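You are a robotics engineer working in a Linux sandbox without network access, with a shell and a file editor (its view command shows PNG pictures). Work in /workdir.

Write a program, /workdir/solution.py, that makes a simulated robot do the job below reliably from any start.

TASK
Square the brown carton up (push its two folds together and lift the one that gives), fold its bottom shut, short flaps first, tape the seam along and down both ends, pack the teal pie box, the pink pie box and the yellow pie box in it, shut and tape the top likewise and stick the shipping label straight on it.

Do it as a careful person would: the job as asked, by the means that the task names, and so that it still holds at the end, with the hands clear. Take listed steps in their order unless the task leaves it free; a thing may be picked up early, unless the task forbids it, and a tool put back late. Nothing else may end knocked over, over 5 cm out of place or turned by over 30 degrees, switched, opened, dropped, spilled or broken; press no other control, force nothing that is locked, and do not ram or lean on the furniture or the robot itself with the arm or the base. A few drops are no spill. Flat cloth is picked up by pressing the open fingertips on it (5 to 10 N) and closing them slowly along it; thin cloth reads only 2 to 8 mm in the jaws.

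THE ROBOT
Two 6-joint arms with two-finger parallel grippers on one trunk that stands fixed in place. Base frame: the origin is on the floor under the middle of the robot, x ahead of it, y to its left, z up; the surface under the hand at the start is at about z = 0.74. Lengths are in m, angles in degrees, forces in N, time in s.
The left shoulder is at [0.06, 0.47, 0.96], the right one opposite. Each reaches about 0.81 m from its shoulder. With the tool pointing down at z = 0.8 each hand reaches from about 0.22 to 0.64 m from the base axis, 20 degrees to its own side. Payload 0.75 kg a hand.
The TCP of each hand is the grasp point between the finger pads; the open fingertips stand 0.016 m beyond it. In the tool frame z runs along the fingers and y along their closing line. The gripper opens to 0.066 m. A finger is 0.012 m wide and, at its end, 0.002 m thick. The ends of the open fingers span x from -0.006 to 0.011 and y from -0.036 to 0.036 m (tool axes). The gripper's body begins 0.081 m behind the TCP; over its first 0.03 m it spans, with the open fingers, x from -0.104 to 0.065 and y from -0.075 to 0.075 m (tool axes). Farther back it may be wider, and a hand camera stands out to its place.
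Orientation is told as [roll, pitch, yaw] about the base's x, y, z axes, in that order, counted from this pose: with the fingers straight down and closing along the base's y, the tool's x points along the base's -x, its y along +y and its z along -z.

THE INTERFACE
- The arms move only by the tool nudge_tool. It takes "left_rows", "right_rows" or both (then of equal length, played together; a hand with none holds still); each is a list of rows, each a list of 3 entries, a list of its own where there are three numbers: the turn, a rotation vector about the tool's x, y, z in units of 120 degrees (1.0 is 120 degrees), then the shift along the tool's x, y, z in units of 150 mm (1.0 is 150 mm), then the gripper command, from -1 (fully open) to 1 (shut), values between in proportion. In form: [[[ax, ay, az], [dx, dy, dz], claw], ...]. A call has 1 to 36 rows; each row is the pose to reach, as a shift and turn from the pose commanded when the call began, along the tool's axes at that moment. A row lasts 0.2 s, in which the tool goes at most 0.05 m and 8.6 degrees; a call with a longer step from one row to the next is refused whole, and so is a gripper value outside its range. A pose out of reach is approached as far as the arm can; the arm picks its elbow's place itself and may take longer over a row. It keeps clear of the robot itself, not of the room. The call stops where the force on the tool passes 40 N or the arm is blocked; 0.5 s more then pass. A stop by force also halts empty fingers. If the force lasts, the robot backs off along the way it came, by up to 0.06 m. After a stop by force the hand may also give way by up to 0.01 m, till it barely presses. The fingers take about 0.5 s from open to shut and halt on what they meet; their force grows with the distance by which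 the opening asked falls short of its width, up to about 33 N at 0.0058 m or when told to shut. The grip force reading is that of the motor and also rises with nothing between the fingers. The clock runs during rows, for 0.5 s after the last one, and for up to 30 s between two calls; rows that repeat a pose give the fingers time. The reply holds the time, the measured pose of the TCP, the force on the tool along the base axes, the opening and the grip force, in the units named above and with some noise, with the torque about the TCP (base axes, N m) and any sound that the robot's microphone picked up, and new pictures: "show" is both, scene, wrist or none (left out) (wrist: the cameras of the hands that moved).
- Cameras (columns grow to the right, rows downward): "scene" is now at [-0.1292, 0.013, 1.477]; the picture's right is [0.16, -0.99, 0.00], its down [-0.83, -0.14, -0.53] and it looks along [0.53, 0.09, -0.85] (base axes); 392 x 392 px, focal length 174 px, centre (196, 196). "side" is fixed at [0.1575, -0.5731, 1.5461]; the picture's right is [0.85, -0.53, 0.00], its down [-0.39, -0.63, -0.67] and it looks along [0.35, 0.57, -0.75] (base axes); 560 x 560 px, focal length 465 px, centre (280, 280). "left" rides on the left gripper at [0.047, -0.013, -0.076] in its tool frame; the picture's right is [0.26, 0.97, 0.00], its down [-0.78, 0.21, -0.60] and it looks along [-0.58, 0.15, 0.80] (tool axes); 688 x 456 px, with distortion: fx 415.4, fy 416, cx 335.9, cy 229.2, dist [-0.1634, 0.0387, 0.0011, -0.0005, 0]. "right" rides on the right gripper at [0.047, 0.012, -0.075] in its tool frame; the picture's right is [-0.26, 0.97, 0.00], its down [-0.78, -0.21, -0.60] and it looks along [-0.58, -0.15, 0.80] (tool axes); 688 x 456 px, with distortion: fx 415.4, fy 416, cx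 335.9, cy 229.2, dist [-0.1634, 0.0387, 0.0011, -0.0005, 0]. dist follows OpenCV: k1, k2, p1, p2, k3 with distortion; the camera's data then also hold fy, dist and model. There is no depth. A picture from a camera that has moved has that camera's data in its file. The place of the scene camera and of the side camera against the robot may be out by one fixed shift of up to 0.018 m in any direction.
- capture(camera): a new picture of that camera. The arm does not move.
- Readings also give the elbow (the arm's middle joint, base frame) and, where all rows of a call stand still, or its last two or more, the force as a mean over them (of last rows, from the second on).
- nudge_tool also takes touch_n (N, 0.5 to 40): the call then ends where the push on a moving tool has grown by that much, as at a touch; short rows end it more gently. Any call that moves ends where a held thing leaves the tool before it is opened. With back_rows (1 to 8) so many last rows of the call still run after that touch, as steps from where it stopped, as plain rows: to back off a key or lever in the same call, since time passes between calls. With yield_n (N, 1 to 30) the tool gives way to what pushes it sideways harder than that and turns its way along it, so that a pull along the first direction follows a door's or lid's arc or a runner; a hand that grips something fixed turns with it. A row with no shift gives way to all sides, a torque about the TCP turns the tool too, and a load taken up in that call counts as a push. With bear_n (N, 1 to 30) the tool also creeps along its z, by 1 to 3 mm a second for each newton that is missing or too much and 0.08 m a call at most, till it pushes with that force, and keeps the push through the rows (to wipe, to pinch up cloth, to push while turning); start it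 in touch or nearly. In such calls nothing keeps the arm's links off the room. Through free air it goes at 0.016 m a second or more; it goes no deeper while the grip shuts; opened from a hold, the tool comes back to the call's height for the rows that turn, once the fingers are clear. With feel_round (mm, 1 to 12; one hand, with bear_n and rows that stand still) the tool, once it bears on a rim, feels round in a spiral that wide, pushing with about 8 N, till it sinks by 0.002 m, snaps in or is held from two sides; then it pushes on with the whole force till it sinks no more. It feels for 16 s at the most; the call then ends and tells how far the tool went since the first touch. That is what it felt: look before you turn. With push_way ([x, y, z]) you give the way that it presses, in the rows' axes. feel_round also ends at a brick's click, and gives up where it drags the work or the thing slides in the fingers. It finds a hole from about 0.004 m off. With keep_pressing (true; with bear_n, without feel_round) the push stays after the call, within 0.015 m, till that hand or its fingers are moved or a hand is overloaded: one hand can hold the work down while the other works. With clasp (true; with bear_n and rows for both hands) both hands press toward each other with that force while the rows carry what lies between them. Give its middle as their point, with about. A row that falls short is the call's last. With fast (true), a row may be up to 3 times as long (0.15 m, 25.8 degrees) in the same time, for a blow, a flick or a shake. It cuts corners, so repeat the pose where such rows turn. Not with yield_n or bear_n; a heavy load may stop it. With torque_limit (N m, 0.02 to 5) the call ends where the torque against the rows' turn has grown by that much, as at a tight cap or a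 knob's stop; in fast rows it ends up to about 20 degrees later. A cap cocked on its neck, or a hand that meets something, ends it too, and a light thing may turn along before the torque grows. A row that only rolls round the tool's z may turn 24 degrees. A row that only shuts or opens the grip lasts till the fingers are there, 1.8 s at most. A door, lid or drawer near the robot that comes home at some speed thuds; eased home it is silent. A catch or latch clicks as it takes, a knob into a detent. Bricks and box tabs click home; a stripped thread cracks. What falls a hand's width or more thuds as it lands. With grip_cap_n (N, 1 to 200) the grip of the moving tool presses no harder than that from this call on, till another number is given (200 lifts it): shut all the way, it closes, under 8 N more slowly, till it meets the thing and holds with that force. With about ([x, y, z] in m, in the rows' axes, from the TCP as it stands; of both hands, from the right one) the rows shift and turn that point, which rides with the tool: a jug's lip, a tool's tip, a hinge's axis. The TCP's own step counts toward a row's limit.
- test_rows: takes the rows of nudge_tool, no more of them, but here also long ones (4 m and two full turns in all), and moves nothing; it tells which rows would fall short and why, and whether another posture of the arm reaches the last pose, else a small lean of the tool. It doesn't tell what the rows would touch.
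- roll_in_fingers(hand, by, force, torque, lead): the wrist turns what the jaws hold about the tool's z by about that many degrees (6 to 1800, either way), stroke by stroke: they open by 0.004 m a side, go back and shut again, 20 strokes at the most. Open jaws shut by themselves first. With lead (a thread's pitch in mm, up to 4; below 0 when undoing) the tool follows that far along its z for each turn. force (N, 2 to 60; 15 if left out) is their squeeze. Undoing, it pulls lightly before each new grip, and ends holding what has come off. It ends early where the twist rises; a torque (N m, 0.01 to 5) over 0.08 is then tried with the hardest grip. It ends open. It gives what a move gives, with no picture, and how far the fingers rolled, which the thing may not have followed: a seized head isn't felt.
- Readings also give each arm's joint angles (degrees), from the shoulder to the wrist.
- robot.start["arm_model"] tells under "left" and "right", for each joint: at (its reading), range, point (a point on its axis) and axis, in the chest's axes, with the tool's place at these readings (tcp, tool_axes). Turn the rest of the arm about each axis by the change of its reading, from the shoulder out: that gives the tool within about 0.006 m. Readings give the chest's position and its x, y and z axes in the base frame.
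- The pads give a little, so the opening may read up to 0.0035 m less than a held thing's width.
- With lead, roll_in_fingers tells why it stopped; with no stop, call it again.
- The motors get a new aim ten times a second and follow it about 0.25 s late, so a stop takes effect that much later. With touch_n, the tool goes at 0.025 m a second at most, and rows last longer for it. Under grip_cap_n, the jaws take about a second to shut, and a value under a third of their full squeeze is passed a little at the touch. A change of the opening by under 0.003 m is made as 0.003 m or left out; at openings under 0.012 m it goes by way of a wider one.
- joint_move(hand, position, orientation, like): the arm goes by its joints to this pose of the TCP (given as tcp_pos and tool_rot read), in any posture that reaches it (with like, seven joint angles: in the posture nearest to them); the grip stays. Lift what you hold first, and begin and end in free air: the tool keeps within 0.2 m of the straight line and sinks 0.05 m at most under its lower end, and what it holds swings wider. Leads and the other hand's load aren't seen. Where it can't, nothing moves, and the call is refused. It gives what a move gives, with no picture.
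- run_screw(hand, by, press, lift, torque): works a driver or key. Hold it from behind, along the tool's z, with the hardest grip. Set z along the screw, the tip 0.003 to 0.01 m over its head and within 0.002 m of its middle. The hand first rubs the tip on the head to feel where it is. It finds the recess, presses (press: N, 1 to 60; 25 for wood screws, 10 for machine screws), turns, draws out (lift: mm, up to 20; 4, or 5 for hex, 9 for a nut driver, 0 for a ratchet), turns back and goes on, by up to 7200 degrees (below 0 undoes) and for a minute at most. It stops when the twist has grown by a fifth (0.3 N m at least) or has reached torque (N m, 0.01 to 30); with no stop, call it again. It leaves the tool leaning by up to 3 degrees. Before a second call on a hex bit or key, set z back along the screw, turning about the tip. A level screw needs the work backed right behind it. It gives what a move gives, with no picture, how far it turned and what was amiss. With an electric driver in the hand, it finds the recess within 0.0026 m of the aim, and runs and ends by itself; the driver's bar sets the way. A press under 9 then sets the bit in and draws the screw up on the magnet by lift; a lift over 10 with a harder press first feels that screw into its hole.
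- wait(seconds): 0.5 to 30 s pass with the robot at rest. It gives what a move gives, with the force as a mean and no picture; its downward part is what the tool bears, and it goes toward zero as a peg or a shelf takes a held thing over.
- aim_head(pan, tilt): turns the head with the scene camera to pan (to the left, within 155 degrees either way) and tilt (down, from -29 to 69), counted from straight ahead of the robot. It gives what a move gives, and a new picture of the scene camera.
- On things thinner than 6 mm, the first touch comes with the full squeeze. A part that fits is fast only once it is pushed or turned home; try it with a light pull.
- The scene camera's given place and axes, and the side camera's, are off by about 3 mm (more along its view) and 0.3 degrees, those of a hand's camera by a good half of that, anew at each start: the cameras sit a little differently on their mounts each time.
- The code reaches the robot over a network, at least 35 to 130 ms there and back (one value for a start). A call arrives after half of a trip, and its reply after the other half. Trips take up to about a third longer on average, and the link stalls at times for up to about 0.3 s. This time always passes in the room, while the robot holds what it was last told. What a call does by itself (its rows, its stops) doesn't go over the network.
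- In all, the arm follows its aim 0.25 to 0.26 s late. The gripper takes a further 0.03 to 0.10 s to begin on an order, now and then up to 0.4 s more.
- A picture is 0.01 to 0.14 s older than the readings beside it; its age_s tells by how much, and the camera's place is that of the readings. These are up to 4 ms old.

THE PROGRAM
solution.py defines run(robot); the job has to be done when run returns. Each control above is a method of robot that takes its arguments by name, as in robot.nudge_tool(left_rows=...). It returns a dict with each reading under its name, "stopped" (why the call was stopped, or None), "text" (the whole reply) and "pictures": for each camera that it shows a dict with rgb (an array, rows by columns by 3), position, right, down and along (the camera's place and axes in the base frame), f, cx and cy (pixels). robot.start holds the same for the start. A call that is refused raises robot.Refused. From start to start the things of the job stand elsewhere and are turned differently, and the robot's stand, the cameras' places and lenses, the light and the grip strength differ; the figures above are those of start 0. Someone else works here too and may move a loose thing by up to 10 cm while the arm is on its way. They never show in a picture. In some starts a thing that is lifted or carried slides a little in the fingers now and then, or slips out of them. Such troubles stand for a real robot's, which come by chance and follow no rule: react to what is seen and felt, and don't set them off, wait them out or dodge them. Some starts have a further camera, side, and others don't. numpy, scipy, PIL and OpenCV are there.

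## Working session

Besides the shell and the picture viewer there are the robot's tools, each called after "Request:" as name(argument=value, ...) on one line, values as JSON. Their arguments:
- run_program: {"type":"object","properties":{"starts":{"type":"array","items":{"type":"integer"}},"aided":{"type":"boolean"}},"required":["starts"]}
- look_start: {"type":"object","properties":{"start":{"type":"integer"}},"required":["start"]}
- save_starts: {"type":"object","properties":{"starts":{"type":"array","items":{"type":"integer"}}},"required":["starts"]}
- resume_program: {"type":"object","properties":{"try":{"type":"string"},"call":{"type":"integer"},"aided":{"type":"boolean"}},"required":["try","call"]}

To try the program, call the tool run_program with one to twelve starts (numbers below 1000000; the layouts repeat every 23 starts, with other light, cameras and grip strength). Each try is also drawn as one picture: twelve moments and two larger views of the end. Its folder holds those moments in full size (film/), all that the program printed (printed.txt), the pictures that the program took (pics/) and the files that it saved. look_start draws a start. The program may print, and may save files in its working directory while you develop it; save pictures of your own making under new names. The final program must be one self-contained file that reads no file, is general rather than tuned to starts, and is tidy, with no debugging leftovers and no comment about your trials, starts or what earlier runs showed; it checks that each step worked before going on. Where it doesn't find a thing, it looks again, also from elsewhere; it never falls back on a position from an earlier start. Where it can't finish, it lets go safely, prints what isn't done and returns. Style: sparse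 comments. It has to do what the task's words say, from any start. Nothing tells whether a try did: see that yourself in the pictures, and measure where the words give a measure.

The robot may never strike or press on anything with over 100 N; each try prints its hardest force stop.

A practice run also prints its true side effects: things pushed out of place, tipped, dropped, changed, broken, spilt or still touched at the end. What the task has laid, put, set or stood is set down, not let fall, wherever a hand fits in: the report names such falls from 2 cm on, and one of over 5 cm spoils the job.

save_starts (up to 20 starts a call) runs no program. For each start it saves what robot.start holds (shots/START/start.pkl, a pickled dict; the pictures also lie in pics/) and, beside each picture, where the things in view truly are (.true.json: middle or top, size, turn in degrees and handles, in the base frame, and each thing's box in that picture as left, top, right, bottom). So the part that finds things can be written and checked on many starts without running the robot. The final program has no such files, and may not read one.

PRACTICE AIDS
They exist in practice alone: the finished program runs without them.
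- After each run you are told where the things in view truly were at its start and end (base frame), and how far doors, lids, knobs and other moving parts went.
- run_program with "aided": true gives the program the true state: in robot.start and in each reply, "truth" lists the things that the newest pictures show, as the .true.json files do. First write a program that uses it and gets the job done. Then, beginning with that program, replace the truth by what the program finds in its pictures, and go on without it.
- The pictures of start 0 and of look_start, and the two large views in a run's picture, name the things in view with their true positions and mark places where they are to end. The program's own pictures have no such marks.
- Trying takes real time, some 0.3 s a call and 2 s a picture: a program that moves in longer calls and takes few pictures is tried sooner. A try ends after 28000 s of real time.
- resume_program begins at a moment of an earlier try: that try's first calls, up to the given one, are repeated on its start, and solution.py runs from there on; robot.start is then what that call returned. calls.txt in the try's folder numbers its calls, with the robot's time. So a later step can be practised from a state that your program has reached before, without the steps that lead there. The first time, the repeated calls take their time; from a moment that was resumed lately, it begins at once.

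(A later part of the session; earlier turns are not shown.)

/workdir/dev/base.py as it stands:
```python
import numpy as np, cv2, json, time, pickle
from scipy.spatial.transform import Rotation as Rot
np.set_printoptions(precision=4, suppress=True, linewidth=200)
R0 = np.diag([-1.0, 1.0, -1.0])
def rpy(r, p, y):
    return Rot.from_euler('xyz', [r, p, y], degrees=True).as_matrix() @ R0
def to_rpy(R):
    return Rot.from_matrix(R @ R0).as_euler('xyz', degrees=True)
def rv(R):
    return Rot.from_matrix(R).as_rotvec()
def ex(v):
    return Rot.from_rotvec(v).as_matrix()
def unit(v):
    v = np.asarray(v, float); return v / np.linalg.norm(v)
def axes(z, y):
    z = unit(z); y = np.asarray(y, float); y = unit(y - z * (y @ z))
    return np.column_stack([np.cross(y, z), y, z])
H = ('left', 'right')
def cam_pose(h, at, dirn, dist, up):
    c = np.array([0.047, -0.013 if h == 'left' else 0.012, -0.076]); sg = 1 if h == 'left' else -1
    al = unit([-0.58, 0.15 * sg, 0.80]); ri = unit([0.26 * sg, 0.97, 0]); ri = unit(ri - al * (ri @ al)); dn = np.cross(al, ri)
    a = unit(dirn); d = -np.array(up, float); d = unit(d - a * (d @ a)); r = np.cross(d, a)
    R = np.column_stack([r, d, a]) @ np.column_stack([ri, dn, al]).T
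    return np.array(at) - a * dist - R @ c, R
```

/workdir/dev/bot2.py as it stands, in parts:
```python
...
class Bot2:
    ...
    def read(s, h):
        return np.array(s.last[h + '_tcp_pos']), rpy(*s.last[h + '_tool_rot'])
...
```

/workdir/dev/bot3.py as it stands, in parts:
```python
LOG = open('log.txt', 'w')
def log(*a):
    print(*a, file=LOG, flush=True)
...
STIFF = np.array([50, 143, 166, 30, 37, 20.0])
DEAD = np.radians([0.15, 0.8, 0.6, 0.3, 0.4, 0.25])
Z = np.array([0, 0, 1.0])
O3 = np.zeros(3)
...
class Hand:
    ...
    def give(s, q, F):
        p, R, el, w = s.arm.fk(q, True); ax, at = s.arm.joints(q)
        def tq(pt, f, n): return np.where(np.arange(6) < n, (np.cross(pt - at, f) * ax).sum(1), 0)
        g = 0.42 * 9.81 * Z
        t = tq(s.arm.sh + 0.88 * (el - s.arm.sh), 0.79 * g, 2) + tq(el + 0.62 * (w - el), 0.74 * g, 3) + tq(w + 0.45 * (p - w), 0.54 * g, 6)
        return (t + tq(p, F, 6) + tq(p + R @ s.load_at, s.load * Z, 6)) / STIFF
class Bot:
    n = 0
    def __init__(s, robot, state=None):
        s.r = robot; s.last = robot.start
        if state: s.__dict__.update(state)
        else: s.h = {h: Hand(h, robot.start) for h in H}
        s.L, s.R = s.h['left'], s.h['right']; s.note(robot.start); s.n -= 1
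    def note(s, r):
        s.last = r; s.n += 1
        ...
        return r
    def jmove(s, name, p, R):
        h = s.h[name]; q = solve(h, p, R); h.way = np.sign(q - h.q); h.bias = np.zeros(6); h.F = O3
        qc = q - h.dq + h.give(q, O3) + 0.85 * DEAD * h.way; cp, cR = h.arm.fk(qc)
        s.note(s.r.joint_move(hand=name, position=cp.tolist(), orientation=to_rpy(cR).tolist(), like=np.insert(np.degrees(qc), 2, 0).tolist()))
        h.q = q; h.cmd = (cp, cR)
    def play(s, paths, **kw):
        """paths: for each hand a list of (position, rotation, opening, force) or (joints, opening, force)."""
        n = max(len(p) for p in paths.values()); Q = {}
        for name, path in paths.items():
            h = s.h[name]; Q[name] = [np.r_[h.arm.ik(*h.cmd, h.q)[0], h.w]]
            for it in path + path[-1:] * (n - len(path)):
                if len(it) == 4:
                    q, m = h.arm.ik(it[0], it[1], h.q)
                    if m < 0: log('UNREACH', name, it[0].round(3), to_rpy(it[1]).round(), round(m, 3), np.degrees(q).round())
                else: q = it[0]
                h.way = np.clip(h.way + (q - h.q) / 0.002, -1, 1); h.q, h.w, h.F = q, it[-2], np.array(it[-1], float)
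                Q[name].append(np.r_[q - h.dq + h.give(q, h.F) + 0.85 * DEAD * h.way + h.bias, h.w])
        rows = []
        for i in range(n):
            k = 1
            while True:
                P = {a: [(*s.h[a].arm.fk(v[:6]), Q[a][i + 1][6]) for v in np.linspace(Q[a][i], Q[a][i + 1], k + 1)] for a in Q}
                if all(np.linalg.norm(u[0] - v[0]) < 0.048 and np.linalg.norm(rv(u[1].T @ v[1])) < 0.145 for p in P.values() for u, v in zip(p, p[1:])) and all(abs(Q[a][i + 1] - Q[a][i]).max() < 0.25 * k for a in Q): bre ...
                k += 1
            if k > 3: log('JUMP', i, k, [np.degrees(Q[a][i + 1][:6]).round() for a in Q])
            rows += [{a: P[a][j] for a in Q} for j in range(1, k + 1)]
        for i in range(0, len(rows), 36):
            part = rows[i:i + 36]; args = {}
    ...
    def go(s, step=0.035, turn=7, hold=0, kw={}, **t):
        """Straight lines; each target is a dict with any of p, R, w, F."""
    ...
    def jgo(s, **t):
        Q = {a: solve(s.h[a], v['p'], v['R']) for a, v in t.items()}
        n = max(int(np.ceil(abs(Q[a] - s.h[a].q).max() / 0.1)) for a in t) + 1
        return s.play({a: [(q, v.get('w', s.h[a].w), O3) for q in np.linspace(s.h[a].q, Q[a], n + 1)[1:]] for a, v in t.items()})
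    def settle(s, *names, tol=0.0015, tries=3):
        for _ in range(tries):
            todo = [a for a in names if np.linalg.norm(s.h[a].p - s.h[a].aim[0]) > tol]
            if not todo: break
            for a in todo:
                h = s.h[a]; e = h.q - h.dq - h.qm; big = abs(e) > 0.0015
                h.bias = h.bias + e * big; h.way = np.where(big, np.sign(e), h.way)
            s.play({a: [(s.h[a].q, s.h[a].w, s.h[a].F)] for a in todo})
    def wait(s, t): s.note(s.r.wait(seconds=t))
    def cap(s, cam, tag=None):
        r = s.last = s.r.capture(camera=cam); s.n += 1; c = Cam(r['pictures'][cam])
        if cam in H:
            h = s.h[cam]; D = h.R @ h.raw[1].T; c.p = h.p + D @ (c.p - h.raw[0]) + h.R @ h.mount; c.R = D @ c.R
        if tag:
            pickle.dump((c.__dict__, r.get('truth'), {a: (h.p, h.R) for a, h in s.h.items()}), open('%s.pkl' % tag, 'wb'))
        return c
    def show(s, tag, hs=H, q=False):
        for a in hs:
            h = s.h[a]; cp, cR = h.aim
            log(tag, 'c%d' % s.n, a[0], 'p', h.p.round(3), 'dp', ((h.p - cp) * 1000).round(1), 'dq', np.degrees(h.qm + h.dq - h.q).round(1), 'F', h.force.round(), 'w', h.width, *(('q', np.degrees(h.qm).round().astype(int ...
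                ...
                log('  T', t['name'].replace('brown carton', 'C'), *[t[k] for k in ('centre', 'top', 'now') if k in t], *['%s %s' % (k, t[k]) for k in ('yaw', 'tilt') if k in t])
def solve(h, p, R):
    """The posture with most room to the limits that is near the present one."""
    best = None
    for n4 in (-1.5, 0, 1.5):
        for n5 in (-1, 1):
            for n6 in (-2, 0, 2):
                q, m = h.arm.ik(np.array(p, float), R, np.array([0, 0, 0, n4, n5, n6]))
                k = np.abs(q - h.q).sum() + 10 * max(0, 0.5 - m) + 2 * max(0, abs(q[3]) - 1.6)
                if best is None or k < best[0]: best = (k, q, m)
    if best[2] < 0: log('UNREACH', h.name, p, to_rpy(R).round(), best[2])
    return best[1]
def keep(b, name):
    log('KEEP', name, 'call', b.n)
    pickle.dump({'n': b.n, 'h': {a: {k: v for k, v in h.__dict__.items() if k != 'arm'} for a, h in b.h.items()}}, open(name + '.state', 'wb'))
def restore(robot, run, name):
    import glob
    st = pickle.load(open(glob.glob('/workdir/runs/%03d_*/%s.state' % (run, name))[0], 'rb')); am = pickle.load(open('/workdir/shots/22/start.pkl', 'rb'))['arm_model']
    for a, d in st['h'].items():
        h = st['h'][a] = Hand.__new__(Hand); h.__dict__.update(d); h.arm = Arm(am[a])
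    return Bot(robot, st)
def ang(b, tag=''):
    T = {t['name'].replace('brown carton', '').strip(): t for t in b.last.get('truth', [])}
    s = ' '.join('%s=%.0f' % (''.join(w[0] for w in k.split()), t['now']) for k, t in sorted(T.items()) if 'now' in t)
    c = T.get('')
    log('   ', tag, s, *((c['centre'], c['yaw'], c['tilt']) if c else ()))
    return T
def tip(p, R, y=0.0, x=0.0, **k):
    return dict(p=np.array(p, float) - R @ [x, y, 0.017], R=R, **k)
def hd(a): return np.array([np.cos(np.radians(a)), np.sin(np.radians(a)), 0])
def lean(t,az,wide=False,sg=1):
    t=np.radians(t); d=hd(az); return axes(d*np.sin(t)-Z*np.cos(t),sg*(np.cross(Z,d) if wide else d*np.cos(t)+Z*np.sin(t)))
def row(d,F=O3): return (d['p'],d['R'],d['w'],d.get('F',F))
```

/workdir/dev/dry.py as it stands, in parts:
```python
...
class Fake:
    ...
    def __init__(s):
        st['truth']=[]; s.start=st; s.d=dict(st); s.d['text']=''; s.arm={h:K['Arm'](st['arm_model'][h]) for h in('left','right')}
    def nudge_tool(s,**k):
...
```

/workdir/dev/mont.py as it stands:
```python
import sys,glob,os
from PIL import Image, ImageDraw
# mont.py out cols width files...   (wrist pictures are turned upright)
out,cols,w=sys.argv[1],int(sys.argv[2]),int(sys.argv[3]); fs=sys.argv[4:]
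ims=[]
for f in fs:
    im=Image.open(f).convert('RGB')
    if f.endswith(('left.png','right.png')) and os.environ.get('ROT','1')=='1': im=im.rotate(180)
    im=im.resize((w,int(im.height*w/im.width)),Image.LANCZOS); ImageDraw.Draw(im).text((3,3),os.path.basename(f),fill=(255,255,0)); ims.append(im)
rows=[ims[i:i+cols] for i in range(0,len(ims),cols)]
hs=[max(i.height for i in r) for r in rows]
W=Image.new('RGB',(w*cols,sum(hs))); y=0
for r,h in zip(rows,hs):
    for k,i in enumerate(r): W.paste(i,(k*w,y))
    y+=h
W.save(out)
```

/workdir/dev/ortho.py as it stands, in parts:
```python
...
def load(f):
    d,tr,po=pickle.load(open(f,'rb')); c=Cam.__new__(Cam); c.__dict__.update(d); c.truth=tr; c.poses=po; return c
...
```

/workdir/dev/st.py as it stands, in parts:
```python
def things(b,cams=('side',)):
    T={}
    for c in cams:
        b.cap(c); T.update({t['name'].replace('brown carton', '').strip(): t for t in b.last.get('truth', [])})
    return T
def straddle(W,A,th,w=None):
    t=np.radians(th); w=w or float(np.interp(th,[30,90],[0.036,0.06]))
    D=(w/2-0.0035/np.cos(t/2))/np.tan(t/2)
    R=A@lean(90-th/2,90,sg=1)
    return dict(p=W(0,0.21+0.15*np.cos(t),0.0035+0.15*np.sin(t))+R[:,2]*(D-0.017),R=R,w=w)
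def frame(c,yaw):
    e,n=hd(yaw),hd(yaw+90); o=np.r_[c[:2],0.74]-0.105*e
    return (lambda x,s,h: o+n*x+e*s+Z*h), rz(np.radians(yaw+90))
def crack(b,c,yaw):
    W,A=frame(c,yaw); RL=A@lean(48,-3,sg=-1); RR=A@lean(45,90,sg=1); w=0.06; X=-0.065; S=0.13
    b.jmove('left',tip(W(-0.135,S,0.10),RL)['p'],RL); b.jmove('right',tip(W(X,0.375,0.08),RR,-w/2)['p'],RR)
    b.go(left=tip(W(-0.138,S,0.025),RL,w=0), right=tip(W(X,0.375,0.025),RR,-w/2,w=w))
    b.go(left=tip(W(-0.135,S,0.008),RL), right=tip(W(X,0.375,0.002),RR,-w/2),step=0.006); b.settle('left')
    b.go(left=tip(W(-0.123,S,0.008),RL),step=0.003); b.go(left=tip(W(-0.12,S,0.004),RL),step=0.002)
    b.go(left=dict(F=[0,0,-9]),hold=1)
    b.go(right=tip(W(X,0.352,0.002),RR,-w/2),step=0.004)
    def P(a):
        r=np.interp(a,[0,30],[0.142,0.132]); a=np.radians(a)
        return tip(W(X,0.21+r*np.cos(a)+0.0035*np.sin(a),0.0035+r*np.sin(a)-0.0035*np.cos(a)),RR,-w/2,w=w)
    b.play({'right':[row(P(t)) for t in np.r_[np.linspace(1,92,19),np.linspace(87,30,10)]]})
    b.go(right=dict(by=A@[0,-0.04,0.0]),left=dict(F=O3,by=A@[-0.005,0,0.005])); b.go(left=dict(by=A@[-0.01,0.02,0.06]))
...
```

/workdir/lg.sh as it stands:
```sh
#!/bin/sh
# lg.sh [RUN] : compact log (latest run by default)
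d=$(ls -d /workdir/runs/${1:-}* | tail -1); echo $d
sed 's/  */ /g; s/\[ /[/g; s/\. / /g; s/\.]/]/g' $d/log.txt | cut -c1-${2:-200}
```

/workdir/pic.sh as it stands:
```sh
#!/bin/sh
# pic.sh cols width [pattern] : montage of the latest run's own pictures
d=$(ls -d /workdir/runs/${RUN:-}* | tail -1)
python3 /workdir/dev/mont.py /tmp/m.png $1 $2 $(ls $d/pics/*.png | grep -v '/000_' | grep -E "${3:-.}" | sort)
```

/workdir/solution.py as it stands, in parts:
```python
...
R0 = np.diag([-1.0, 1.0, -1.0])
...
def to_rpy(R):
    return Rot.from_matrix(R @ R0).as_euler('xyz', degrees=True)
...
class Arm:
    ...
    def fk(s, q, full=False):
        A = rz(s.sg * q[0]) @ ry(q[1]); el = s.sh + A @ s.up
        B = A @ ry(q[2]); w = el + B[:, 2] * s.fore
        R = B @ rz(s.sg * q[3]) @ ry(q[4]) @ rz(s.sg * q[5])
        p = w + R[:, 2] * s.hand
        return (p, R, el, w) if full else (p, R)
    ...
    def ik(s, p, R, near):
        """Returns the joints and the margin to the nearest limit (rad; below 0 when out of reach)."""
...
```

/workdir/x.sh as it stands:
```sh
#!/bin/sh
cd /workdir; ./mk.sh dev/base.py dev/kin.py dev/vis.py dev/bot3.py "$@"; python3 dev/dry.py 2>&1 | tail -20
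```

```bash
cd /workdir
python3 - <<'E'
s=open('/workdir/dev/bot3.py').read()
s=s.replace("DEAD = np.radians([0.15, 0.8, 0.6, 0.3, 0.4, 0.25])","DEAD = np.radians([0.16, 0.33, 0.27, 0.13, 0.14, 0.12])")
s=s.replace("qc = q - h.dq + h.give(q, O3) + 0.85 * DEAD * h.way;","qc = h.order(q);")
s=s.replace("np.r_[q - h.dq + h.give(q, h.F) + 0.85 * DEAD * h.way + h.bias, h.w]","np.r_[h.order(q), h.w]")
s=s.replace("class Bot:","    def order(s, q):\n        g = s.give(q, s.F); return q - s.dq + g + 0.95 * (DEAD + 0.42 * abs(g)) * s.way + s.bias\nclass Bot:")
s=s.replace("""                h.bias = h.bias + e * big; h.way = np.where(big, np.sign(e), h.way)""","""                h.bias = h.bias + e * big * (h.way * np.sign(e) > 0.9); h.way = np.where(big, np.sign(e), h.way)""")
s=s.replace("s.play({a: [(s.h[a].q, s.h[a].w, s.h[a].F)] for a in todo})","s.play({a: [(s.h[a].q, s.h[a].w, s.h[a].F)] * 2 for a in todo})")
open('/workdir/dev/bot3.py','w').write(s)
s=open('/workdir/dev/st.py').read()
s=s[:s.index('def crack')]+'''def tp(b,tag,a='left'):
    h=b.h[a]; log(tag,'tip',((h.p+h.R[:,2]*0.017)*1000).round(1),'F',h.force.round())
def crack(b,c,yaw,top=105):
    W,A=frame(c,yaw); RL=A@lean(48,-3,sg=-1); RR=A@lean(45,90,sg=1); w=0.06; X=-0.065; S=0.125
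    b.jmove('left',tip(W(-0.125,S,0.10),RL)['p'],RL); b.jmove('right',tip(W(X,0.375,0.08),RR,-w/2)['p'],RR)
    b.go(left=tip(W(-0.133,S,0.025),RL,w=0), right=tip(W(X,0.375,0.025),RR,-w/2,w=w))
    b.go(left=tip(W(-0.133,S,0.007),RL), right=tip(W(X,0.375,0.002),RR,-w/2),step=0.006,hold=1); tp(b,'a'); b.settle('left',tol=0.001); tp(b,'a')
    for x in (-0.129,-0.125,-0.121):
        b.go(left=tip(W(x,S,0.007),RL),step=0.002,hold=1); tp(b,'b'); b.settle('left',tries=1)
    b.go(left=tip(W(-0.12,S,0.004),RL,F=A@[1,0,-8]),step=0.002,hold=1); tp(b,'press')
    b.go(right=tip(W(X,0.352,0.002),RR,-w/2),step=0.004)
    def P(a):
        r=np.interp(a,[0,30],[0.142,0.132]); a=np.radians(a)
        return tip(W(X,0.21+r*np.cos(a)+0.0035*np.sin(a),0.0035+r*np.sin(a)-0.0035*np.cos(a)),RR,-w/2,w=w)
    b.play({'right':[row(P(t)) for t in np.r_[np.linspace(1,top,21),np.linspace(top-5,38,10)]]}); tp(b,'held')
    b.go(right=dict(by=A@[0,-0.05,0.0]),left=dict(F=O3,by=A@[-0.005,0,0.008])); b.go(left=dict(by=A@[-0.01,0.03,0.08]))
def square(b,c,yaw,th,shift,top=152):
    W,A=frame(c,yaw); RL=A@lean(25,-90,True,1); t=np.radians(th); s0=0.014/np.tan(t)-0.005
    b.go(right=dict(by=A@[0.065,-shift,0.07]),left=dict(by=[0,0.05,0.08]))
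    b.jgo(left=tip(W(0,-0.015,0.09),RL,w=0.06)); b.go(left=tip(W(0,-0.012,0.014),RL,x=-0.004),step=0.02)
    RL=A@lean(50,-90,True,1)
    b.go(left=tip(W(0,s0+shift,0.016),RL,x=-0.004),step=0.012); b.show('shift',['left'],q=True)
    T=things(b); ang(b); c,yaw=T['']['centre'],T['']['yaw']; W,A=frame(c,yaw)
    s=straddle(W,A,th); b.go(right=dict(s,p=s['p']-s['R'][:,2]*0.05,w=0.06)); b.go(right=s,step=0.01)
    ts=np.linspace(th,92,12); rr=[straddle(W,A,t) for t in ts]
    b.play({'right':[row(d,1.5*d['R'][:,2]) for d in rr],'left':[row(tip(W(0,0.014/np.tan(np.radians(t))-0.004,0.016),RL,x=-0.004,w=0.06)) for t in ts]}); b.show('92'); b.cap('side'); ang(b)
    b.go(right=dict(F=[0,0,-4])); b.go(left=dict(by=A@[0,0.04,0.03])); b.go(left=dict(by=A@[-0.1,0.12,0.12])); ang(b)
    b.play({'right':[row(straddle(W,A,t),Z*-np.interp(t,[92,130],[4,1.5])) for t in np.linspace(92,top,13)]}); b.show('top',['right']); b.cap('side'); ang(b)
    b.play({'right':[row(straddle(W,A,t),Z*-np.interp(t,[92,130],[0,1])) for t in np.linspace(top,88,13)]}); ang(b)
    b.go(right=dict(by=A@[0,-0.04,0.04],F=O3)); b.cap('side'); ang(b)
'''
open('/workdir/dev/st.py','w').write(s)
s=open('/workdir/dev/bot3.py').read()
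s=s.replace("for k, t in sorted(T.items()) if 'now' in t)","for k, t in sorted(T.items()) if 'now' in t and abs(t['now']) > 2.5)")
open('/workdir/dev/bot3.py','w').write(s)
E
cat > dev/e16.py <<'E'
def run(robot):
    b = Bot(robot); c=[0.465,-0.065,0.742]
    crack(b,c,-90); keep(b,'crack'); T=things(b); ang(b)
    square(b,T['']['centre'],T['']['yaw'],T['left wall']['now'],0.085); keep(b,'sq')
E
python3 - <<'E'
s=open('/workdir/dev/dry.py').read()
s=s.replace("st['truth']=[]","st['truth']=eval(open('/workdir/dev/drytruth.txt').read())")
open('/workdir/dev/dry.py','w').write(s)
open('/workdir/dev/drytruth.txt','w').write(repr([dict(name='brown carton',centre=[0.465,-0.065,0.742],yaw=-90,tilt=0),dict(name='brown carton left wall',now=45,centre=[0,0,0])]))
E
./x.sh dev/st.py dev/e16.py
```

```text
(no output)
```

Request:
run_program(starts=[22], aided=true)

```text
start 22: the program ran to its end; ended at 59 s after 35 calls; force stops 0; side effects: none; picture: runs/027_start22/film.png
truly, at the start (base frame, m): brown carton middle [0.465, -0.065, 0.742], turned -90.0 degrees; pie box middle [0.43, 0.125, 0.762], turned 0.0 degrees; brown carton inside top [0.42, -0.065, 0.818], turned -90.0 degrees; pie box middle [0.43, 0.205, 0.762], turned 0.0 degrees; pie box middle [0.43, 0.285, 0.762], turned 0.0 degrees; shipping label middle [0.62, 0.16, 0.815], turned -90.0 degrees; order tray middle [0.43, 0.205, 0.745], turned -90.0 degrees; brown carton left bottom flap middle [0.38, -0.035, 0.748], turned to 0.0 degrees (shut 90.0, open 0.0); brown carton front bottom flap middle [0.376, -0.065, 0.742], turned to 0.0 degrees (shut 90.0, open 0.0); brown carton back bottom flap middle [0.376, -0.215, 0.751], turned to 0.0 degrees (shut 90.0, open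 0.0); brown carton left wall middle [0.465, -0.035, 0.748], turned to 2.0 degrees (shut 90.0, open 0.0); brown carton right bottom flap middle [0.38, -0.245, 0.744], turned to -0.0 degrees (shut 90.0, open 0.0); brown carton back wall middle [0.465, -0.215, 0.751], turned to 178.0 degrees (shut 90.0, open 0.0); brown carton right wall middle [0.465, -0.245, 0.744], turned to 2.0 degrees (shut 90.0, open 0.0); label feeder middle [0.646, 0.16, 0.777], turned -90.0 degrees; brown carton left top flap middle [0.55, -0.035, 0.748], turned to 0.0 degrees (shut 90.0, open 0.0)
truly, at the end (base frame, m): brown carton middle [0.47, -0.156, 0.742], turned -89.0 degrees; pie box middle [0.43, 0.125, 0.762], turned 0.0 degrees; pie box middle [0.43, 0.205, 0.762], turned 0.0 degrees; pie box middle [0.43, 0.285, 0.762], turned 0.0 degrees; shipping label middle [0.62, 0.16, 0.815], turned -90.0 degrees; brown carton right wall middle [0.472, -0.274, 0.817], turned to 80.9 degrees (shut 90.0, open 0.0); brown carton back wall middle [0.47, -0.179, 0.894], turned to 99.1 degrees (shut 90.0, open 0.0); brown carton right bottom flap middle [0.387, -0.275, 0.817], turned to 1.2 degrees (shut 90.0, open 0.0); brown carton right top flap middle [0.556, -0.273, 0.817], turned to -0.0 degrees (shut 90.0, open 0.0); brown carton back bottom flap middle [0.381, -0.18, 0.894], turned to 0.0 degrees (shut 90.0, open 0.0); brown carton back top flap middle [0.559, -0.178, 0.894], turned to 0.0 degrees (shut 90.0, open 0.0); order tray middle [0.43, 0.205, 0.745], turned -90.0 degrees; brown carton left bottom flap middle [0.384, -0.062, 0.818], turned to 0.0 degrees (shut 90.0, open 0.0); red tape gun middle [0.505, -0.456, 0.773], turned -3.0 degrees; brown carton left wall middle [0.469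, -0.061, 0.818], turned to 80.9 degrees (shut 90.0, open 0.0); tool tray middle [0.5, -0.47, 0.745], turned -90.0 degrees
truly, parts that move: brown carton left bottom flap turns from 90 (shut) to 0 (open) degrees: 0 at the start, 0 to 0 on the way, 0 at the end; brown carton front bottom flap turns from 90 (shut) to 0 (open) degrees: 0 at the start, 0 to 0 on the way, 0 at the end; brown carton back bottom flap turns from 90 (shut) to 0 (open) degrees: 0 at the start, 0 to 0 on the way, 0 at the end; brown carton left wall turns from 90 (shut) to 0 (open) degrees: 2 at the start, 2 to 135 on the way, 80.9 at the end; brown carton right bottom flap turns from 90 (shut) to 0 (open) degrees: -0 at the start, -0 to 1.4 on the way, 1.2 at the end; brown carton back wall turns from 90 (shut) to 0 (open) degrees: 178 at the start, 45 to 178 on the way, 99.1 at the end; brown carton right wall turns from 90 (shut) to 0 (open) degrees: 2 at the start, 2 to 135 on the way, 80.9 at the end; brown carton left top flap turns from 90 (shut) to 0 (open) degrees: 0 at the start, 0 to 0 on the way, 0 at the end
```

```bash
cd /workdir; ./lg.sh "" 200; ./pic.sh 5 330
```

```text
/workdir/runs/027_start22
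a tip [331.3 -86 747.5] F [-2 13 4]
a tip [329.8 -83.4 746 ] F [-2 13 3]
b tip [334.4 -83.5 747.1] F [-3 13 5]
b tip [339.3 -83.7 747 ] F [-3 12 4]
b tip [343.4 -83.5 746.9] F [-3 13 4]
press tip [345.3 -87 744.7] F [-6 12 18]
held tip [345.5 -87 744.7] F [-5 10 17]
KEEP crack call 17
 bw=142 lw=38 rw=38 [0.466, -0.066, 0.742] -90.0 0
shift c22 l p [0.471 -0.041 0.766] dp [4.8 1.6 2.3] dq [-0.3 -0 -0.4 -0.4 -0 0.5] F [-5 6 5] w 0.0597 q [42 61 62 65 37 -96]
 bw=147 lw=33 [0.47, -0.157, 0.742] -90.0 0
92 c26 l p [0.479 -0.021 0.761] dp [8.7 10.8 -2.9] dq [-1.3 0 0.5 0.2 0.2 -0.7] F [12 -6 -7] w 0.0597
92 c26 r p [0.469 -0.253 0.886] dp [-1.4 -1 -1.8] dq [-0.1 -0 0.5 0.4 -0.2 -0.4] F [0 -2 -0] w 0.0606
 bw=94 lw=86 rw=86 [0.472, -0.147, 0.742] -91.0 0
 bw=95 rw=85 [0.472, -0.147, 0.742] -91.0 0
top c31 r p [0.482 -0.131 0.859] dp [11.6 1.8 31.9] dq [-0.8 -3 -0.6 0.9 -0.1 -0.8] F [-13 -13 27] w 0.0589
 bw=45 lw=135 rw=135 [0.483, -0.131, 0.742] -90.0 0
 bw=94 rw=86 [0.47, -0.156, 0.742] -89.0 0
 bw=99 lw=81 [0.47, -0.156, 0.742] -89.0 0
KEEP sq call 35
```

View /tmp/m.png

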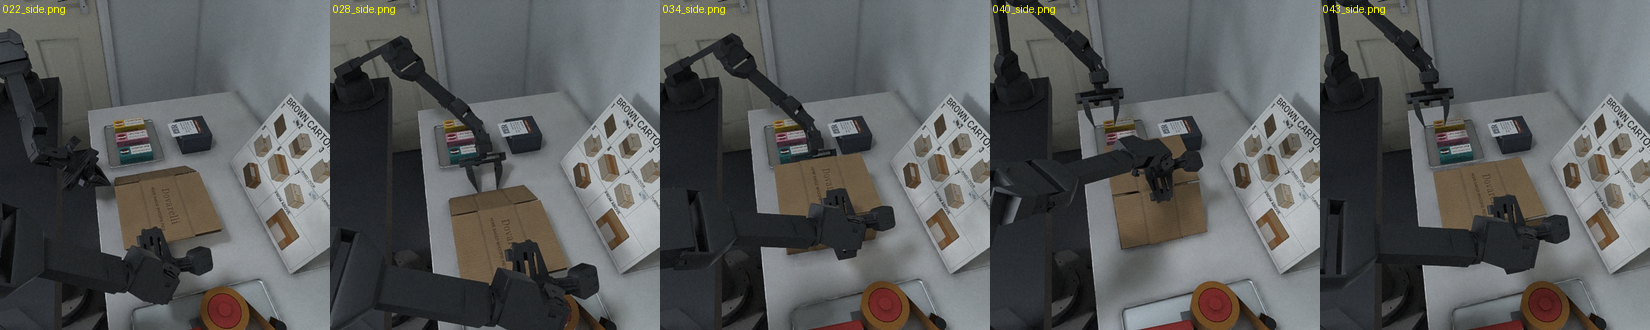

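```bash
cd /workdir
cat >> dev/st.py <<'E'
def pose(b,cams=('side','scene')):
    T=things(b,cams); g=lambda k: np.array(T[k]['centre'])
    # model positions in the carton frame, with shear
    th=np.radians(np.mean([T[k]['now'] for k in('left wall','right wall') if k in T] or [180-T['back wall']['now']])); e=np.array([-np.cos(th),np.sin(th),0])
    M={'':-0.0765*e,'back wall':0.0765*e,'left wall':np.array([0.1067,0,0]),'right wall':np.array([-0.1067,0,0])}
    A,B=[],[]
    for k,m in M.items():
        if k in T: A.append(m); B.append(g(k))
        for end,sg in (('top',1),('bottom',-1)):
            f=(k.split()[0] if k else 'front')+' %s flap'%end
            if f in T:
                an=np.radians(T[f]['now']); n=unit(m*[0,1,0]) if k in('','back wall') else np.sign(m[0])*np.array([np.sin(th),np.cos(th),0])
                h=0.0505 if k in('','back wall') else 0.0465
                A.append(m+Z*sg*(h+0.038*np.cos(an))-n*0.038*np.sin(an)); B.append(g(f))
    A,B=np.array(A),np.array(B); r,res=Rot.align_vectors(B-B.mean(0),A-A.mean(0)); R=r.as_matrix(); c=B.mean(0)-R@A.mean(0)
    log('   pose',c,'a',R[:,0].round(2),'c',R[:,2].round(2),'th',np.degrees(th).round(),'res',round(res,4),' '.join('%s=%.0f'%(''.join(w[0] for w in k.split()),t['now']) for k,t in sorted(T.items()) if 'flap' in k and abs(t['now'])>2.5))
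    return c,R,np.degrees(th)
def clasp_tool(c,R,sg,al,gap=0,F=0,up=1,off=O3):
    N=sg*R[:,0]; al=np.radians(al); z=-(N*np.cos(al)+R[:,1]*np.sin(al)); x=-up*R[:,1]; x=unit(x-z*(x@z))
    T=np.column_stack([x,np.cross(z,x),z]); reach=max(-(T@[u,0,0.017])@N for u in(-0.004,0.006))
    return dict(p=c+R@off+N*(0.1085+gap+reach)+(T[:,2]*0.017-N*(N@T[:,2])*0.017)*-1,R=T,w=0.064,F=-N*F)
def carry(b,keys,F=3.5,up=1,off=O3):
    P={'left':[],'right':[]}
    for (c0,R0_,a0),(c1,R1,a1) in zip(keys,keys[1:]):
        w=rv(R1@R0_.T); n=int(max(np.linalg.norm(c1-c0)/0.015,np.degrees(np.linalg.norm(w))/4,np.abs(np.subtract(a1,a0)).max()/5))+1
        for k in np.arange(1,n+1)/n:
            for i,(h,sg) in enumerate((('left',1),('right',-1))):
                P[h].append(row(d:=clasp_tool(c0+(c1-c0)*k,ex(w*k)@R0_,sg,a0[i]+(a1[i]-a0[i])*k,0,F,up,off)))
    return b.play(P)
def both(c,R,al,**k): return dict(left=clasp_tool(c,R,1,al[0],**k),right=clasp_tool(c,R,-1,al[1],**k))
def standing(psi,inv): return np.column_stack([hd(psi),hd(psi-90 if inv else psi+90),-Z if inv else Z])
E
cat > dev/e19.py <<'E'
def run(robot):
    b = restore(robot,27,'sq') if hasattr(robot,'test_rows') else Bot(robot)
    c,R,th=pose(b) if hasattr(robot,'test_rows') else (np.array([0.47,-0.168,0.818]),np.column_stack([hd(90),Z,hd(0)]),81)
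    al=(25,25); b.go(right=dict(by=[0,-0.03,0.04]))
    b.jgo(**both(c+Z*0.08,R,al,gap=0.04)); b.go(**both(c,R,al,gap=0.025)); b.go(**both(c,R,al,gap=0.003),step=0.008); b.go(**both(c,R,al,F=3.5),hold=1); b.show('clasp',q=True); pose(b)
    up=np.array([0.47,-0.14,0.915]); R1=standing(90,True); R2=standing(150,True); c2=np.array([0.47,-0.12,0.8665])
    carry(b,[(c,R,al),(up,R,al)]); b.show('up'); pose(b)
    carry(b,[(up,R,al),(up,R1,(25,0))]); b.show('over',q=True); pose(b)
    carry(b,[(up,R1,(25,0)),(c2+Z*0.02,R2,(25,-45))]); b.show('yaw',q=True); pose(b)
    carry(b,[(c2+Z*0.02,R2,(25,-45)),(c2-Z*0.002,R2,(25,-45))]); b.show('down')
    b.go(**both(c2,R2,(25,-45),gap=0.02),step=0.007); b.go(left=dict(by=hd(125)*0.03+Z*0.15),right=dict(by=hd(-75)*0.03+Z*0.15)); pose(b); keep(b,'inv')
E
./x.sh dev/st.py dev/e19.py
```

```text
<string>:296: UserWarning: Optimal rotation is not uniquely or poorly defined for the given sets of vectors.
UNREACH left [ 0.37  -0.045  0.888] [-90.   0.  31.] -0.095 [ 59.  42. 107. 180.  58. -90.]
UNREACH left [ 0.365 -0.051  0.887] [-90.   0.  35.] -0.23 [ 62.  42. 106. 188.  58. -94.]
UNREACH left [ 0.365 -0.051  0.876] [-90.   0.  35.] -0.228 [ 62.  44. 105. 188.  60. -94.]
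UNREACH left [ 0.365 -0.051  0.864] [-90.   0.  35.] -0.227 [ 62.  46. 105. 188.  61. -94.]
UNREACH right [ 0.572 -0.193  0.864] [90.  0. 15.] -0.017 [  8.  71.  46.  87.  96. -27.]
UNREACH left [ 0.359 -0.048  0.865] [-90.  -0.  35.] -0.236 [ 62.  45. 106. 189.  62. -94.]
UNREACH left [ 0.353 -0.044  0.866] [-90.   0.  35.] -0.245 [ 63.  45. 107. 189.  62. -94.]
UNREACH left [ 0.348 -0.041  0.866] [-90.   0.  35.] -0.254 [ 64.  44. 109. 190.  63. -94.]
UNREACH right [ 0.578 -0.196  0.865] [90.  0. 15.] -0.044 [  8.  73.  43.  87.  96. -25.]
UNREACH right [ 0.584 -0.199  0.866] [90.  0. 15.] -0.074 [  8.  74.  39.  87.  97. -23.]
UNREACH right [ 0.589 -0.203  0.866] [90.  0. 15.] -0.109 [  7.  76.  35.  87.  97. -21.]
UNREACH left [ 0.344 -0.036  0.897] [-90.   0.  35.] -0.261 [ 64.  39. 112. 190.  61. -95.]
UNREACH left [ 0.341 -0.031  0.927] [-90.   0.  35.] -0.269 [ 64.  33. 114. 190.  58. -96.]
UNREACH left [ 0.337 -0.026  0.957] [-90.   0.  35.] -0.28 [ 64.  28. 116. 191.  54. -97.]
UNREACH left [ 0.334 -0.021  0.987] [-90.   0.  35.] -0.295 [ 64.  22. 117. 192.  50. -98.]
UNREACH left [ 0.33  -0.016  1.017] [-90.   0.  35.] -0.314 [ 64.  17. 118. 193.  46. -99.]
UNREACH right [ 0.591 -0.209  0.897] [90.  0. 15.] -0.034 [  7.  72.  37.  87.  98. -20.]
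```

```bash
cd /workdir; cat > dev/geo.py <<'E'
def corners(x, y, z): return np.array([[a, b, c] for a in x for b in y for c in z]) / 1000
def hull(name, w=0.066):
    """Points on the outline of a gripper, in its tool frame."""
    h = w * 500; cam = (-33, 8) if name == 'left' else (-8, 33)
    return np.r_[corners([-4, 6], [-h - 2, h + 2], [17]), corners([-16, 17], [-h - 14, h + 14], [-14]), corners([-28, 28], [-h - 27, h + 27], [-45]), corners([-22, 22], [-76, -38, 0, 38, 76], [-72, -96]),
                 corners([35, 58], cam, [-68, -90]), corners([-120, -80, -40], [-24, 24], [-95, -135]), corners([-35, 35], [-35, 35], [-130, -175, -220])]
def box_gap(X, lo, hi):
    d = np.maximum(np.array(lo) - X, X - np.array(hi)); return np.linalg.norm(np.maximum(d, 0), axis=-1) + np.minimum(d.max(-1), 0)
ENV = dict(body=([-1, -1, 0], [0.18, 1, 0.84]), table=([0.2, -1, 0], [1, 1, 0.738]), pies=([0.25, 0.075, 0], [0.6, 0.4, 0.78]), feeder=([0.5, 0.04, 0], [0.78, 0.3, 0.815]), gun=([0.33, -0.6, 0], [0.68, -0.39, 0.8]), leaf=([0.72, -0.45, 0], [1, 0.05, 1.0]))
def limb(arm, name, q, w=0.066):
    p, R, el, wr = arm.fk(q, True); return p + hull(name, w) @ R.T, np.linspace(el, wr, 8)
def gaps(arm, name, q, w=0.066):
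    G, F = limb(arm, name, q, w)
    return {k: min(box_gap(G, *v).min(), box_gap(F, *v).min() - 0.03) for k, v in ENV.items()}
def apart(A, B):
    d = lambda U, V: np.linalg.norm(U[:, None] - V, axis=-1).min()
    return min(d(A[0], B[0]) - 0.012, d(A[0], B[1]) - 0.04, d(A[1], B[0]) - 0.04, d(A[1], B[1]) - 0.07)
E
cat > dev/dry.py <<'E'
# dry run of solution.py with an ideal robot
import pickle,sys,os,copy,numpy as np,warnings,traceback
warnings.simplefilter('ignore')
os.makedirs('/tmp/dry',exist_ok=True); src=open('/workdir/solution.py').read(); st=pickle.load(open('/workdir/shots/%s/start.pkl'%(sys.argv[1] if len(sys.argv)>1 else 22),'rb')); os.chdir('/tmp/dry')
G={'DRY':True}; exec(compile(src,'solution.py','exec'),G); K={'np':np}; exec(''.join(open('/workdir/dev/%s.py'%f).read() for f in('base','kin','geo')),K)
HH=('left','right')
class Fake:
    class Refused(Exception): pass
    def __init__(s):
        st['truth']=eval(open('/workdir/dev/drytruth.txt').read()); s.start=st; s.d=dict(st); s.d['text']=''; s.arm={h:K['Arm'](st['arm_model'][h]) for h in HH}; s.n=0
    def nudge_tool(s,**k):
        d=s.d=dict(s.d); s.n+=1; Q={h:[K['q6'](d[h+'_joint angles'])]*37 for h in HH}; worst={}; b=G.get('BOT')
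        def bad(key,v,lim):
            if v<lim: worst[key]=min(worst.get(key,9),round(float(v),3))
        for h in HH:
            if h+'_rows' not in k: continue
            p0=np.array(d[h+'_tcp_pos']); R0=K['rpy'](*d[h+'_tool_rot']); q=Q[h][0]; lp,lR=p0,R0; n=len(k[h+'_rows'])
            for i,(a,t,c) in enumerate(k[h+'_rows']):
                p=p0+R0@np.array(t)*.15; R=R0@K['ex'](np.radians(np.array(a)*120)); qn,m=s.arm[h].ik(p,R,q)
                if np.linalg.norm(p-lp)>.05 or np.degrees(np.linalg.norm(K['rv'](lR.T@R)))>8.6: print('STEP',h,i,p.round(3))
                bad(h[0]+'jump',-abs(qn-q).max(),-.45); bad(h[0]+'lim',m,0.03); q=qn; lp,lR=p,R
                Q[h][i]=qt=q+(b.h[h].dq-b.h[h].give(q,np.zeros(3)) if b else 0)
                for e,v in K['gaps'](s.arm[h],h,qt,(1-c)*0.033).items(): bad(h[0]+e,v,-0.012 if e=='table' else 0.004)
            d[h+'_tcp_pos']=p.tolist(); d[h+'_tool_rot']=K['to_rpy'](R).tolist(); d[h+'_joint angles']=np.degrees(np.insert(q,2,0)).tolist()
        for i in range(n): bad('arms',K['apart'](*[K['limb'](s.arm[h],h,Q[h][i]) for h in HH]),0.015)
        if worst: print('line',[f.lineno for f in traceback.extract_stack() if f.filename=='solution.py'][:2],worst)
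        return d
    def joint_move(s,hand,position,orientation,like):
        d=s.d=dict(s.d); d[hand+'_tcp_pos']=position; d[hand+'_tool_rot']=orientation; d[hand+'_joint angles']=like; return d
    def capture(s,camera): return s.d
    def wait(s,seconds): return s.d
    def aim_head(s,pan,tilt): return s.d
G['run'](Fake())
os.system('grep -E "UNREACH|JUMP" log.txt | head -4')
E
python3 - <<'E'
s=open('/workdir/dev/bot3.py').read()
s=s.replace("LOG = open","DRY = globals().get('DRY', False)\nLOG = open")
s=s.replace("        s.L, s.R = s.h['left']","        globals()['BOT'] = s\n        s.L, s.R = s.h['left']")
s=s.replace("    def jmove(s, name, p, R):\n        h = s.h[name]; q = solve(h, p, R);","    def jmove(s, name, p, R, then=()):\n        h = s.h[name]; q = solve(h, p, R, then);")
s=s.replace("solve(s.h[a], v['p'], v['R']) for a","solve(s.h[a], v['p'], v['R'], v.get('then', ())) for a")
s=s.replace("def solve(h, p, R):","def solve(h, p, R, then=()):")
s=s.replace("""                k = np.abs(q - h.q).sum() + 10 * max(0, 0.5 - m) + 2 * max(0, abs(q[3]) - 1.6)""","""                u = q; room = lambda u: min((u - h.arm.rng[:, 0])[3:].min(), (h.arm.rng[:, 1] - u)[3:].min()); r = room(q)
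                for d in then: u = h.arm.ik(d['p'], d['R'], u)[0]; r = min(r, room(u))
                k = np.abs(q - h.q).sum() + 30 * max(0, 0.4 - r) + 2 * max(0, abs(q[3]) - 1.6)""")
s=s.replace("    return Bot(robot, st)","""    if DRY:
        for a, h in st['h'].items():
            qc = h.order(h.q); robot.joint_move(a, h.cmd[0].tolist(), to_rpy(h.cmd[1]).tolist(), np.insert(np.degrees(qc), 2, 0).tolist())
        robot.start = robot.d
    return Bot(robot, st)""")
open('/workdir/dev/bot3.py','w').write(s)
s=open('/workdir/dev/st.py').read()
s=s.replace("def pose(b,cams=('side','scene')):\n","def pose(b,cams=('side','scene'),dry=None):\n    if DRY: return dry\n")
open('/workdir/dev/st.py','w').write(s)
E
./x.sh dev/st.py dev/e16.py; grep -n "def crack" solution.py; sed -n '/def run/,$p' solution.py | head -0; for l in 283 284 285; do sed -n ${l}p solution.py | cut -c1-120; done
```

```text
line [324, 265] {'rgun': -0.009}
line [324, 266] {'lbody': 0.003, 'rgun': -0.031}
line [324, 266] {'lbody': -0.007}
line [324, 266] {'lbody': -0.007}
line [324, 266] {'lbody': -0.007}
line [324, 268] {'lbody': -0.005}
line [324, 268] {'lbody': -0.007}
line [324, 268] {'lbody': -0.005}
line [324, 268] {'lbody': -0.007}
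line [324, 268] {'lbody': -0.005}
line [324, 268] {'lbody': -0.006}
line [324, 269] {'lbody': -0.01, 'ltable': -0.033}
line [324, 270] {'rgun': -0.031}
line [324, 274] {'rgun': -0.016}
line [324, 275] {'lbody': -0.006, 'ltable': -0.021}
line [325, 279] {'lfeeder': 0.003}
line [325, 279] {'lfeeder': -0.018, 'lpies': -0.014}
line [325, 281] {'lpies': -0.009, 'lfeeder': -0.02}
line [325, 285] {'lpies': -0.019, 'lfeeder': -0.028}
line [325, 286] {'lpies': -0.005, 'lfeeder': -0.021}
262:def crack(b,c,yaw,top=105):
    s=straddle(W,A,th); b.go(right=dict(s,p=s['p']-s['R'][:,2]*0.05,w=0.06)); b.go(right=s,step=0.01)
    ts=np.linspace(th,92,12); rr=[straddle(W,A,t) for t in ts]
    b.play({'right':[row(d,1.5*d['R'][:,2]) for d in rr],'left':[row(tip(W(0,0.014/np.tan(np.radians(t))-0.004,0.016),RL
```

```bash
cd /workdir; python3 - <<'E'
s=open('/workdir/dev/bot3.py').read()
s=s.replace("n = max(len(p) for p in paths.values()); Q = {}","n = max(len(p) for p in paths.values()); Q = {}; QQ = {a: [] for a in paths}")
s=s.replace("                Q[name].append(","                QQ[name].append((q, h.w)); Q[name].append(")
s=s.replace("        rows = []\n","        rows = []\n        if DRY: s.r.check(s, QQ, n)\n")
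s=s.replace("                    if m < 0: log('UNREACH'","                    if m < 0 and not DRY: log('UNREACH'")
open('/workdir/dev/bot3.py','w').write(s)
s=open('/workdir/dev/dry.py').read()
a=s.index("    def nudge_tool"); e=s.index("    def joint_move")
s=s[:a]+'''    def check(s,b,QQ,n):
        worst={}
        def bad(key,v,lim):
            if v<lim: worst[key]=min(worst.get(key,9),round(float(v),3))
        for h in HH:
            arm=s.arm[h]
            for q,w in QQ.get(h,[]):
                bad(h[0]+'lim',min((q-arm.rng[:,0]).min(),(arm.rng[:,1]-q).min()),0.1); bad(h[0]+'straight',q[2]-0.196,0.3); bad(h[0]+'sing',abs(q[4]),0.12)
                for e,v in K['gaps'](arm,h,q,w).items(): bad(h[0]+e,v,-0.003 if e=='table' else 0.003)
        for i in range(n): bad('arms',K['apart'](*[K['limb'](s.arm[h],h,*(QQ[h][i] if h in QQ else (b.h[h].q,b.h[h].w))) for h in HH]),0.015)
        if worst:
            ln=[f for f in traceback.extract_stack() if f.filename=='solution.py' and f.name not in('play','go','jgo','settle')][-2:]
            print(*['%s:%s'%(f.name,src.split('\\n')[f.lineno-1].strip()[:38]) for f in ln],worst)
    def nudge_tool(s,**k):
        d=s.d=dict(s.d)
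        for h in HH:
            if h+'_rows' not in k: continue
            p0=np.array(d[h+'_tcp_pos']); R0=K['rpy'](*d[h+'_tool_rot']); q=K['q6'](d[h+'_joint angles'])
            for i,(a,t,c) in enumerate(k[h+'_rows']):
                p=p0+R0@np.array(t)*.15; R=R0@K['ex'](np.radians(np.array(a)*120)); q,m=s.arm[h].ik(p,R,q)
            b=G['BOT'].h[h]; q=b.q-b.dq; p,R=s.arm[h].fk(q)
            d[h+'_tcp_pos']=p.tolist(); d[h+'_tool_rot']=K['to_rpy'](R).tolist(); d[h+'_joint angles']=np.degrees(np.insert(q,2,0)).tolist()
        return d
'''+s[e:]
open('/workdir/dev/dry.py','w').write(s)
E
cat > dev/e19.py <<'E'
def run(robot):
    b = restore(robot,27,'sq')
    c,R,th=pose(b,dry=(np.array([0.47,-0.168,0.818]),np.column_stack([hd(90),Z,hd(0)]),81))
    al=(25,25); b.go(right=dict(by=[0,-0.03,0.04]))
    up=np.array([0.46,-0.14,0.915]); R1=standing(90,True); R2=standing(145,True); c2=np.array([0.45,-0.12,0.8665]); a2=(20,-50)
    B=both(c+Z*0.08,R,al,gap=0.04)
    for h in H: b.jmove(h,B[h]['p'],B[h]['R'],then=[both(up,R1,(25,0))[h],both(c2,R2,a2)[h]])
    b.go(**both(c,R,al,gap=0.025)); b.go(**both(c,R,al,gap=0.003),step=0.008); b.go(**both(c,R,al,F=3.5),hold=1); b.show('clasp',q=True); pose(b)
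    carry(b,[(c,R,al),(up,R,al)]); b.show('up'); pose(b)
    carry(b,[(up,R,al),(up,R1,(25,0))]); b.show('over',q=True); pose(b)
    carry(b,[(up,R1,(25,0)),(c2+Z*0.02,R2,a2)]); b.show('yaw',q=True); pose(b)
    carry(b,[(c2+Z*0.02,R2,a2),(c2-Z*0.002,R2,a2)]); b.show('down')
    b.go(**both(c2,R2,a2,gap=0.015),step=0.007); b.go(left=dict(by=hd(125)*0.03+Z*0.15),right=dict(by=hd(-125)*0.03+Z*0.15)); pose(b); keep(b,'inv')
E
./x.sh dev/st.py dev/e19.py; grep -E "clasp|over|yaw" /tmp/dry/log.txt | sed 's/.* q / /'
```

```text
run:b.go(**both(c,R,al,gap=0.025)); b.go(* {'rgun': 0.001}
run:b.go(**both(c,R,al,gap=0.025)); b.go(* {'rgun': 0.001}
run:carry(b,[(up,R,al),(up,R1,(25,0))]); b carry:return b.play(P) {'llim': 0.063}
 [ 39  55  70 -92 -47  64]
 [  -1   39  106   76   70 -140]
 [ 32  66  45 -87 -86 157]
 [  0  37 108  92  90 -53]
 [ 64  41 109  10 -62  84]
 [  7  55  76  93  88 -39]
```

Request:
resume_program(try="027_start22", call=35, aided=true)

```text
start 22: the program ran to its end; ended at 85 s after 24 calls; force stops 0; side effects: order tray was pushed out of place; picture: runs/028_start22/film.png
truly, at the start (base frame, m): brown carton middle [0.465, -0.065, 0.742], turned -90.0 degrees; pie box middle [0.43, 0.125, 0.762], turned 0.0 degrees; brown carton inside top [0.42, -0.065, 0.818], turned -90.0 degrees; pie box middle [0.43, 0.205, 0.762], turned 0.0 degrees; pie box middle [0.43, 0.285, 0.762], turned 0.0 degrees; shipping label middle [0.62, 0.16, 0.815], turned -90.0 degrees; order tray middle [0.43, 0.205, 0.745], turned -90.0 degrees; brown carton left bottom flap middle [0.38, -0.035, 0.748], turned to 0.0 degrees (shut 90.0, open 0.0); brown carton front bottom flap middle [0.376, -0.065, 0.742], turned to 0.0 degrees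 (shut 90.0, open 0.0); brown carton back bottom flap middle [0.376, -0.215, 0.751], turned to 0.0 degrees (shut 90.0, open 0.0); brown carton left wall middle [0.465, -0.035, 0.748], turned to 2.0 degrees (shut 90.0, open 0.0); brown carton right bottom flap middle [0.38, -0.245, 0.744], turned to -0.0 degrees (shut 90.0, open 0.0); brown carton back wall middle [0.465, -0.215, 0.751], turned to 178.0 degrees (shut 90.0, open 0.0); brown carton right wall middle [0.465, -0.245, 0.744], turned to 2.0 degrees (shut 90.0, open 0.0); label feeder middle [0.646, 0.16, 0.777], turned -90.0 degrees; brown carton left top flap middle [0.55, -0.035, 0.748], turned to 0.0 degrees (shut 90.0, open 0.0)
truly, at the end (base frame, m): brown carton middle [0.445, 0.027, 0.742], turned -68.0 degrees; pie box middle [0.429, 0.179, 0.762], turned 20.0 degrees; brown carton inside top [0.404, 0.01, 0.818], turned -68.0 degrees; pie box middle [0.402, 0.254, 0.762], turned 20.0 degrees; pie box middle [0.375, 0.33, 0.762], turned 20.0 degrees; shipping label middle [0.62, 0.16, 0.815], turned -90.0 degrees; brown carton back bottom flap middle [0.401, -0.099, 0.857], turned to 0.7 degrees (shut 90.0, open 0.0); brown carton left bottom flap middle [0.345, 0.046, 0.8], turned to 1.5 degrees (shut 90.0, open 0.0); brown carton back wall middle [0.483, -0.065, 0.857], turned to 131.7 degrees (shut 90.0, open 0.0); brown carton right wall middle [0.505, -0.118, 0.798], turned to 48.3 degrees (shut 90.0, open 0.0); brown carton left wall middle [0.424, 0.079, 0.801], turned to 48.3 degrees (shut 90.0, open 0.0); brown carton right bottom flap middle [0.426, -0.149, 0.799], turned to 1.0 degrees (shut 90.0, open 0.0); brown carton back top flap middle [0.565, -0.032, 0.857], turned to 0.1 degrees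 (shut 90.0, open 0.0); brown carton right top flap middle [0.583, -0.085, 0.798], turned to -0.0 degrees (shut 90.0, open 0.0); brown carton front bottom flap middle [0.363, -0.007, 0.742], turned to 0.1 degrees (shut 90.0, open 0.0); brown carton left top flap middle [0.503, 0.111, 0.8], turned to 1.6 degrees (shut 90.0, open 0.0)
truly, parts that move: brown carton left bottom flap turns from 90 (shut) to 0 (open) degrees: 0 at the start, 0 to 1.5 on the way, 1.5 at the end; brown carton front bottom flap turns from 90 (shut) to 0 (open) degrees: 0 at the start, 0 to 0.1 on the way, 0.1 at the end; brown carton back bottom flap turns from 90 (shut) to 0 (open) degrees: 0 at the start, 0 to 0.7 on the way, 0.7 at the end; brown carton left wall turns from 90 (shut) to 0 (open) degrees: 2 at the start, 2 to 135 on the way, 48.3 at the end; brown carton right bottom flap turns from 90 (shut) to 0 (open) degrees: -0 at the start, -0 to 1.4 on the way, 1 at the end; brown carton back wall turns from 90 (shut) to 0 (open) degrees: 178 at the start, 45 to 178 on the way, 131.7 at the end; brown carton right wall turns from 90 (shut) to 0 (open) degrees: 2 at the start, 2 to 135 on the way, 48.3 at the end; brown carton left top flap turns from 90 (shut) to 0 (open) degrees: 0 at the start, 0 to 2.2 on the way, 1.6 at the end
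```

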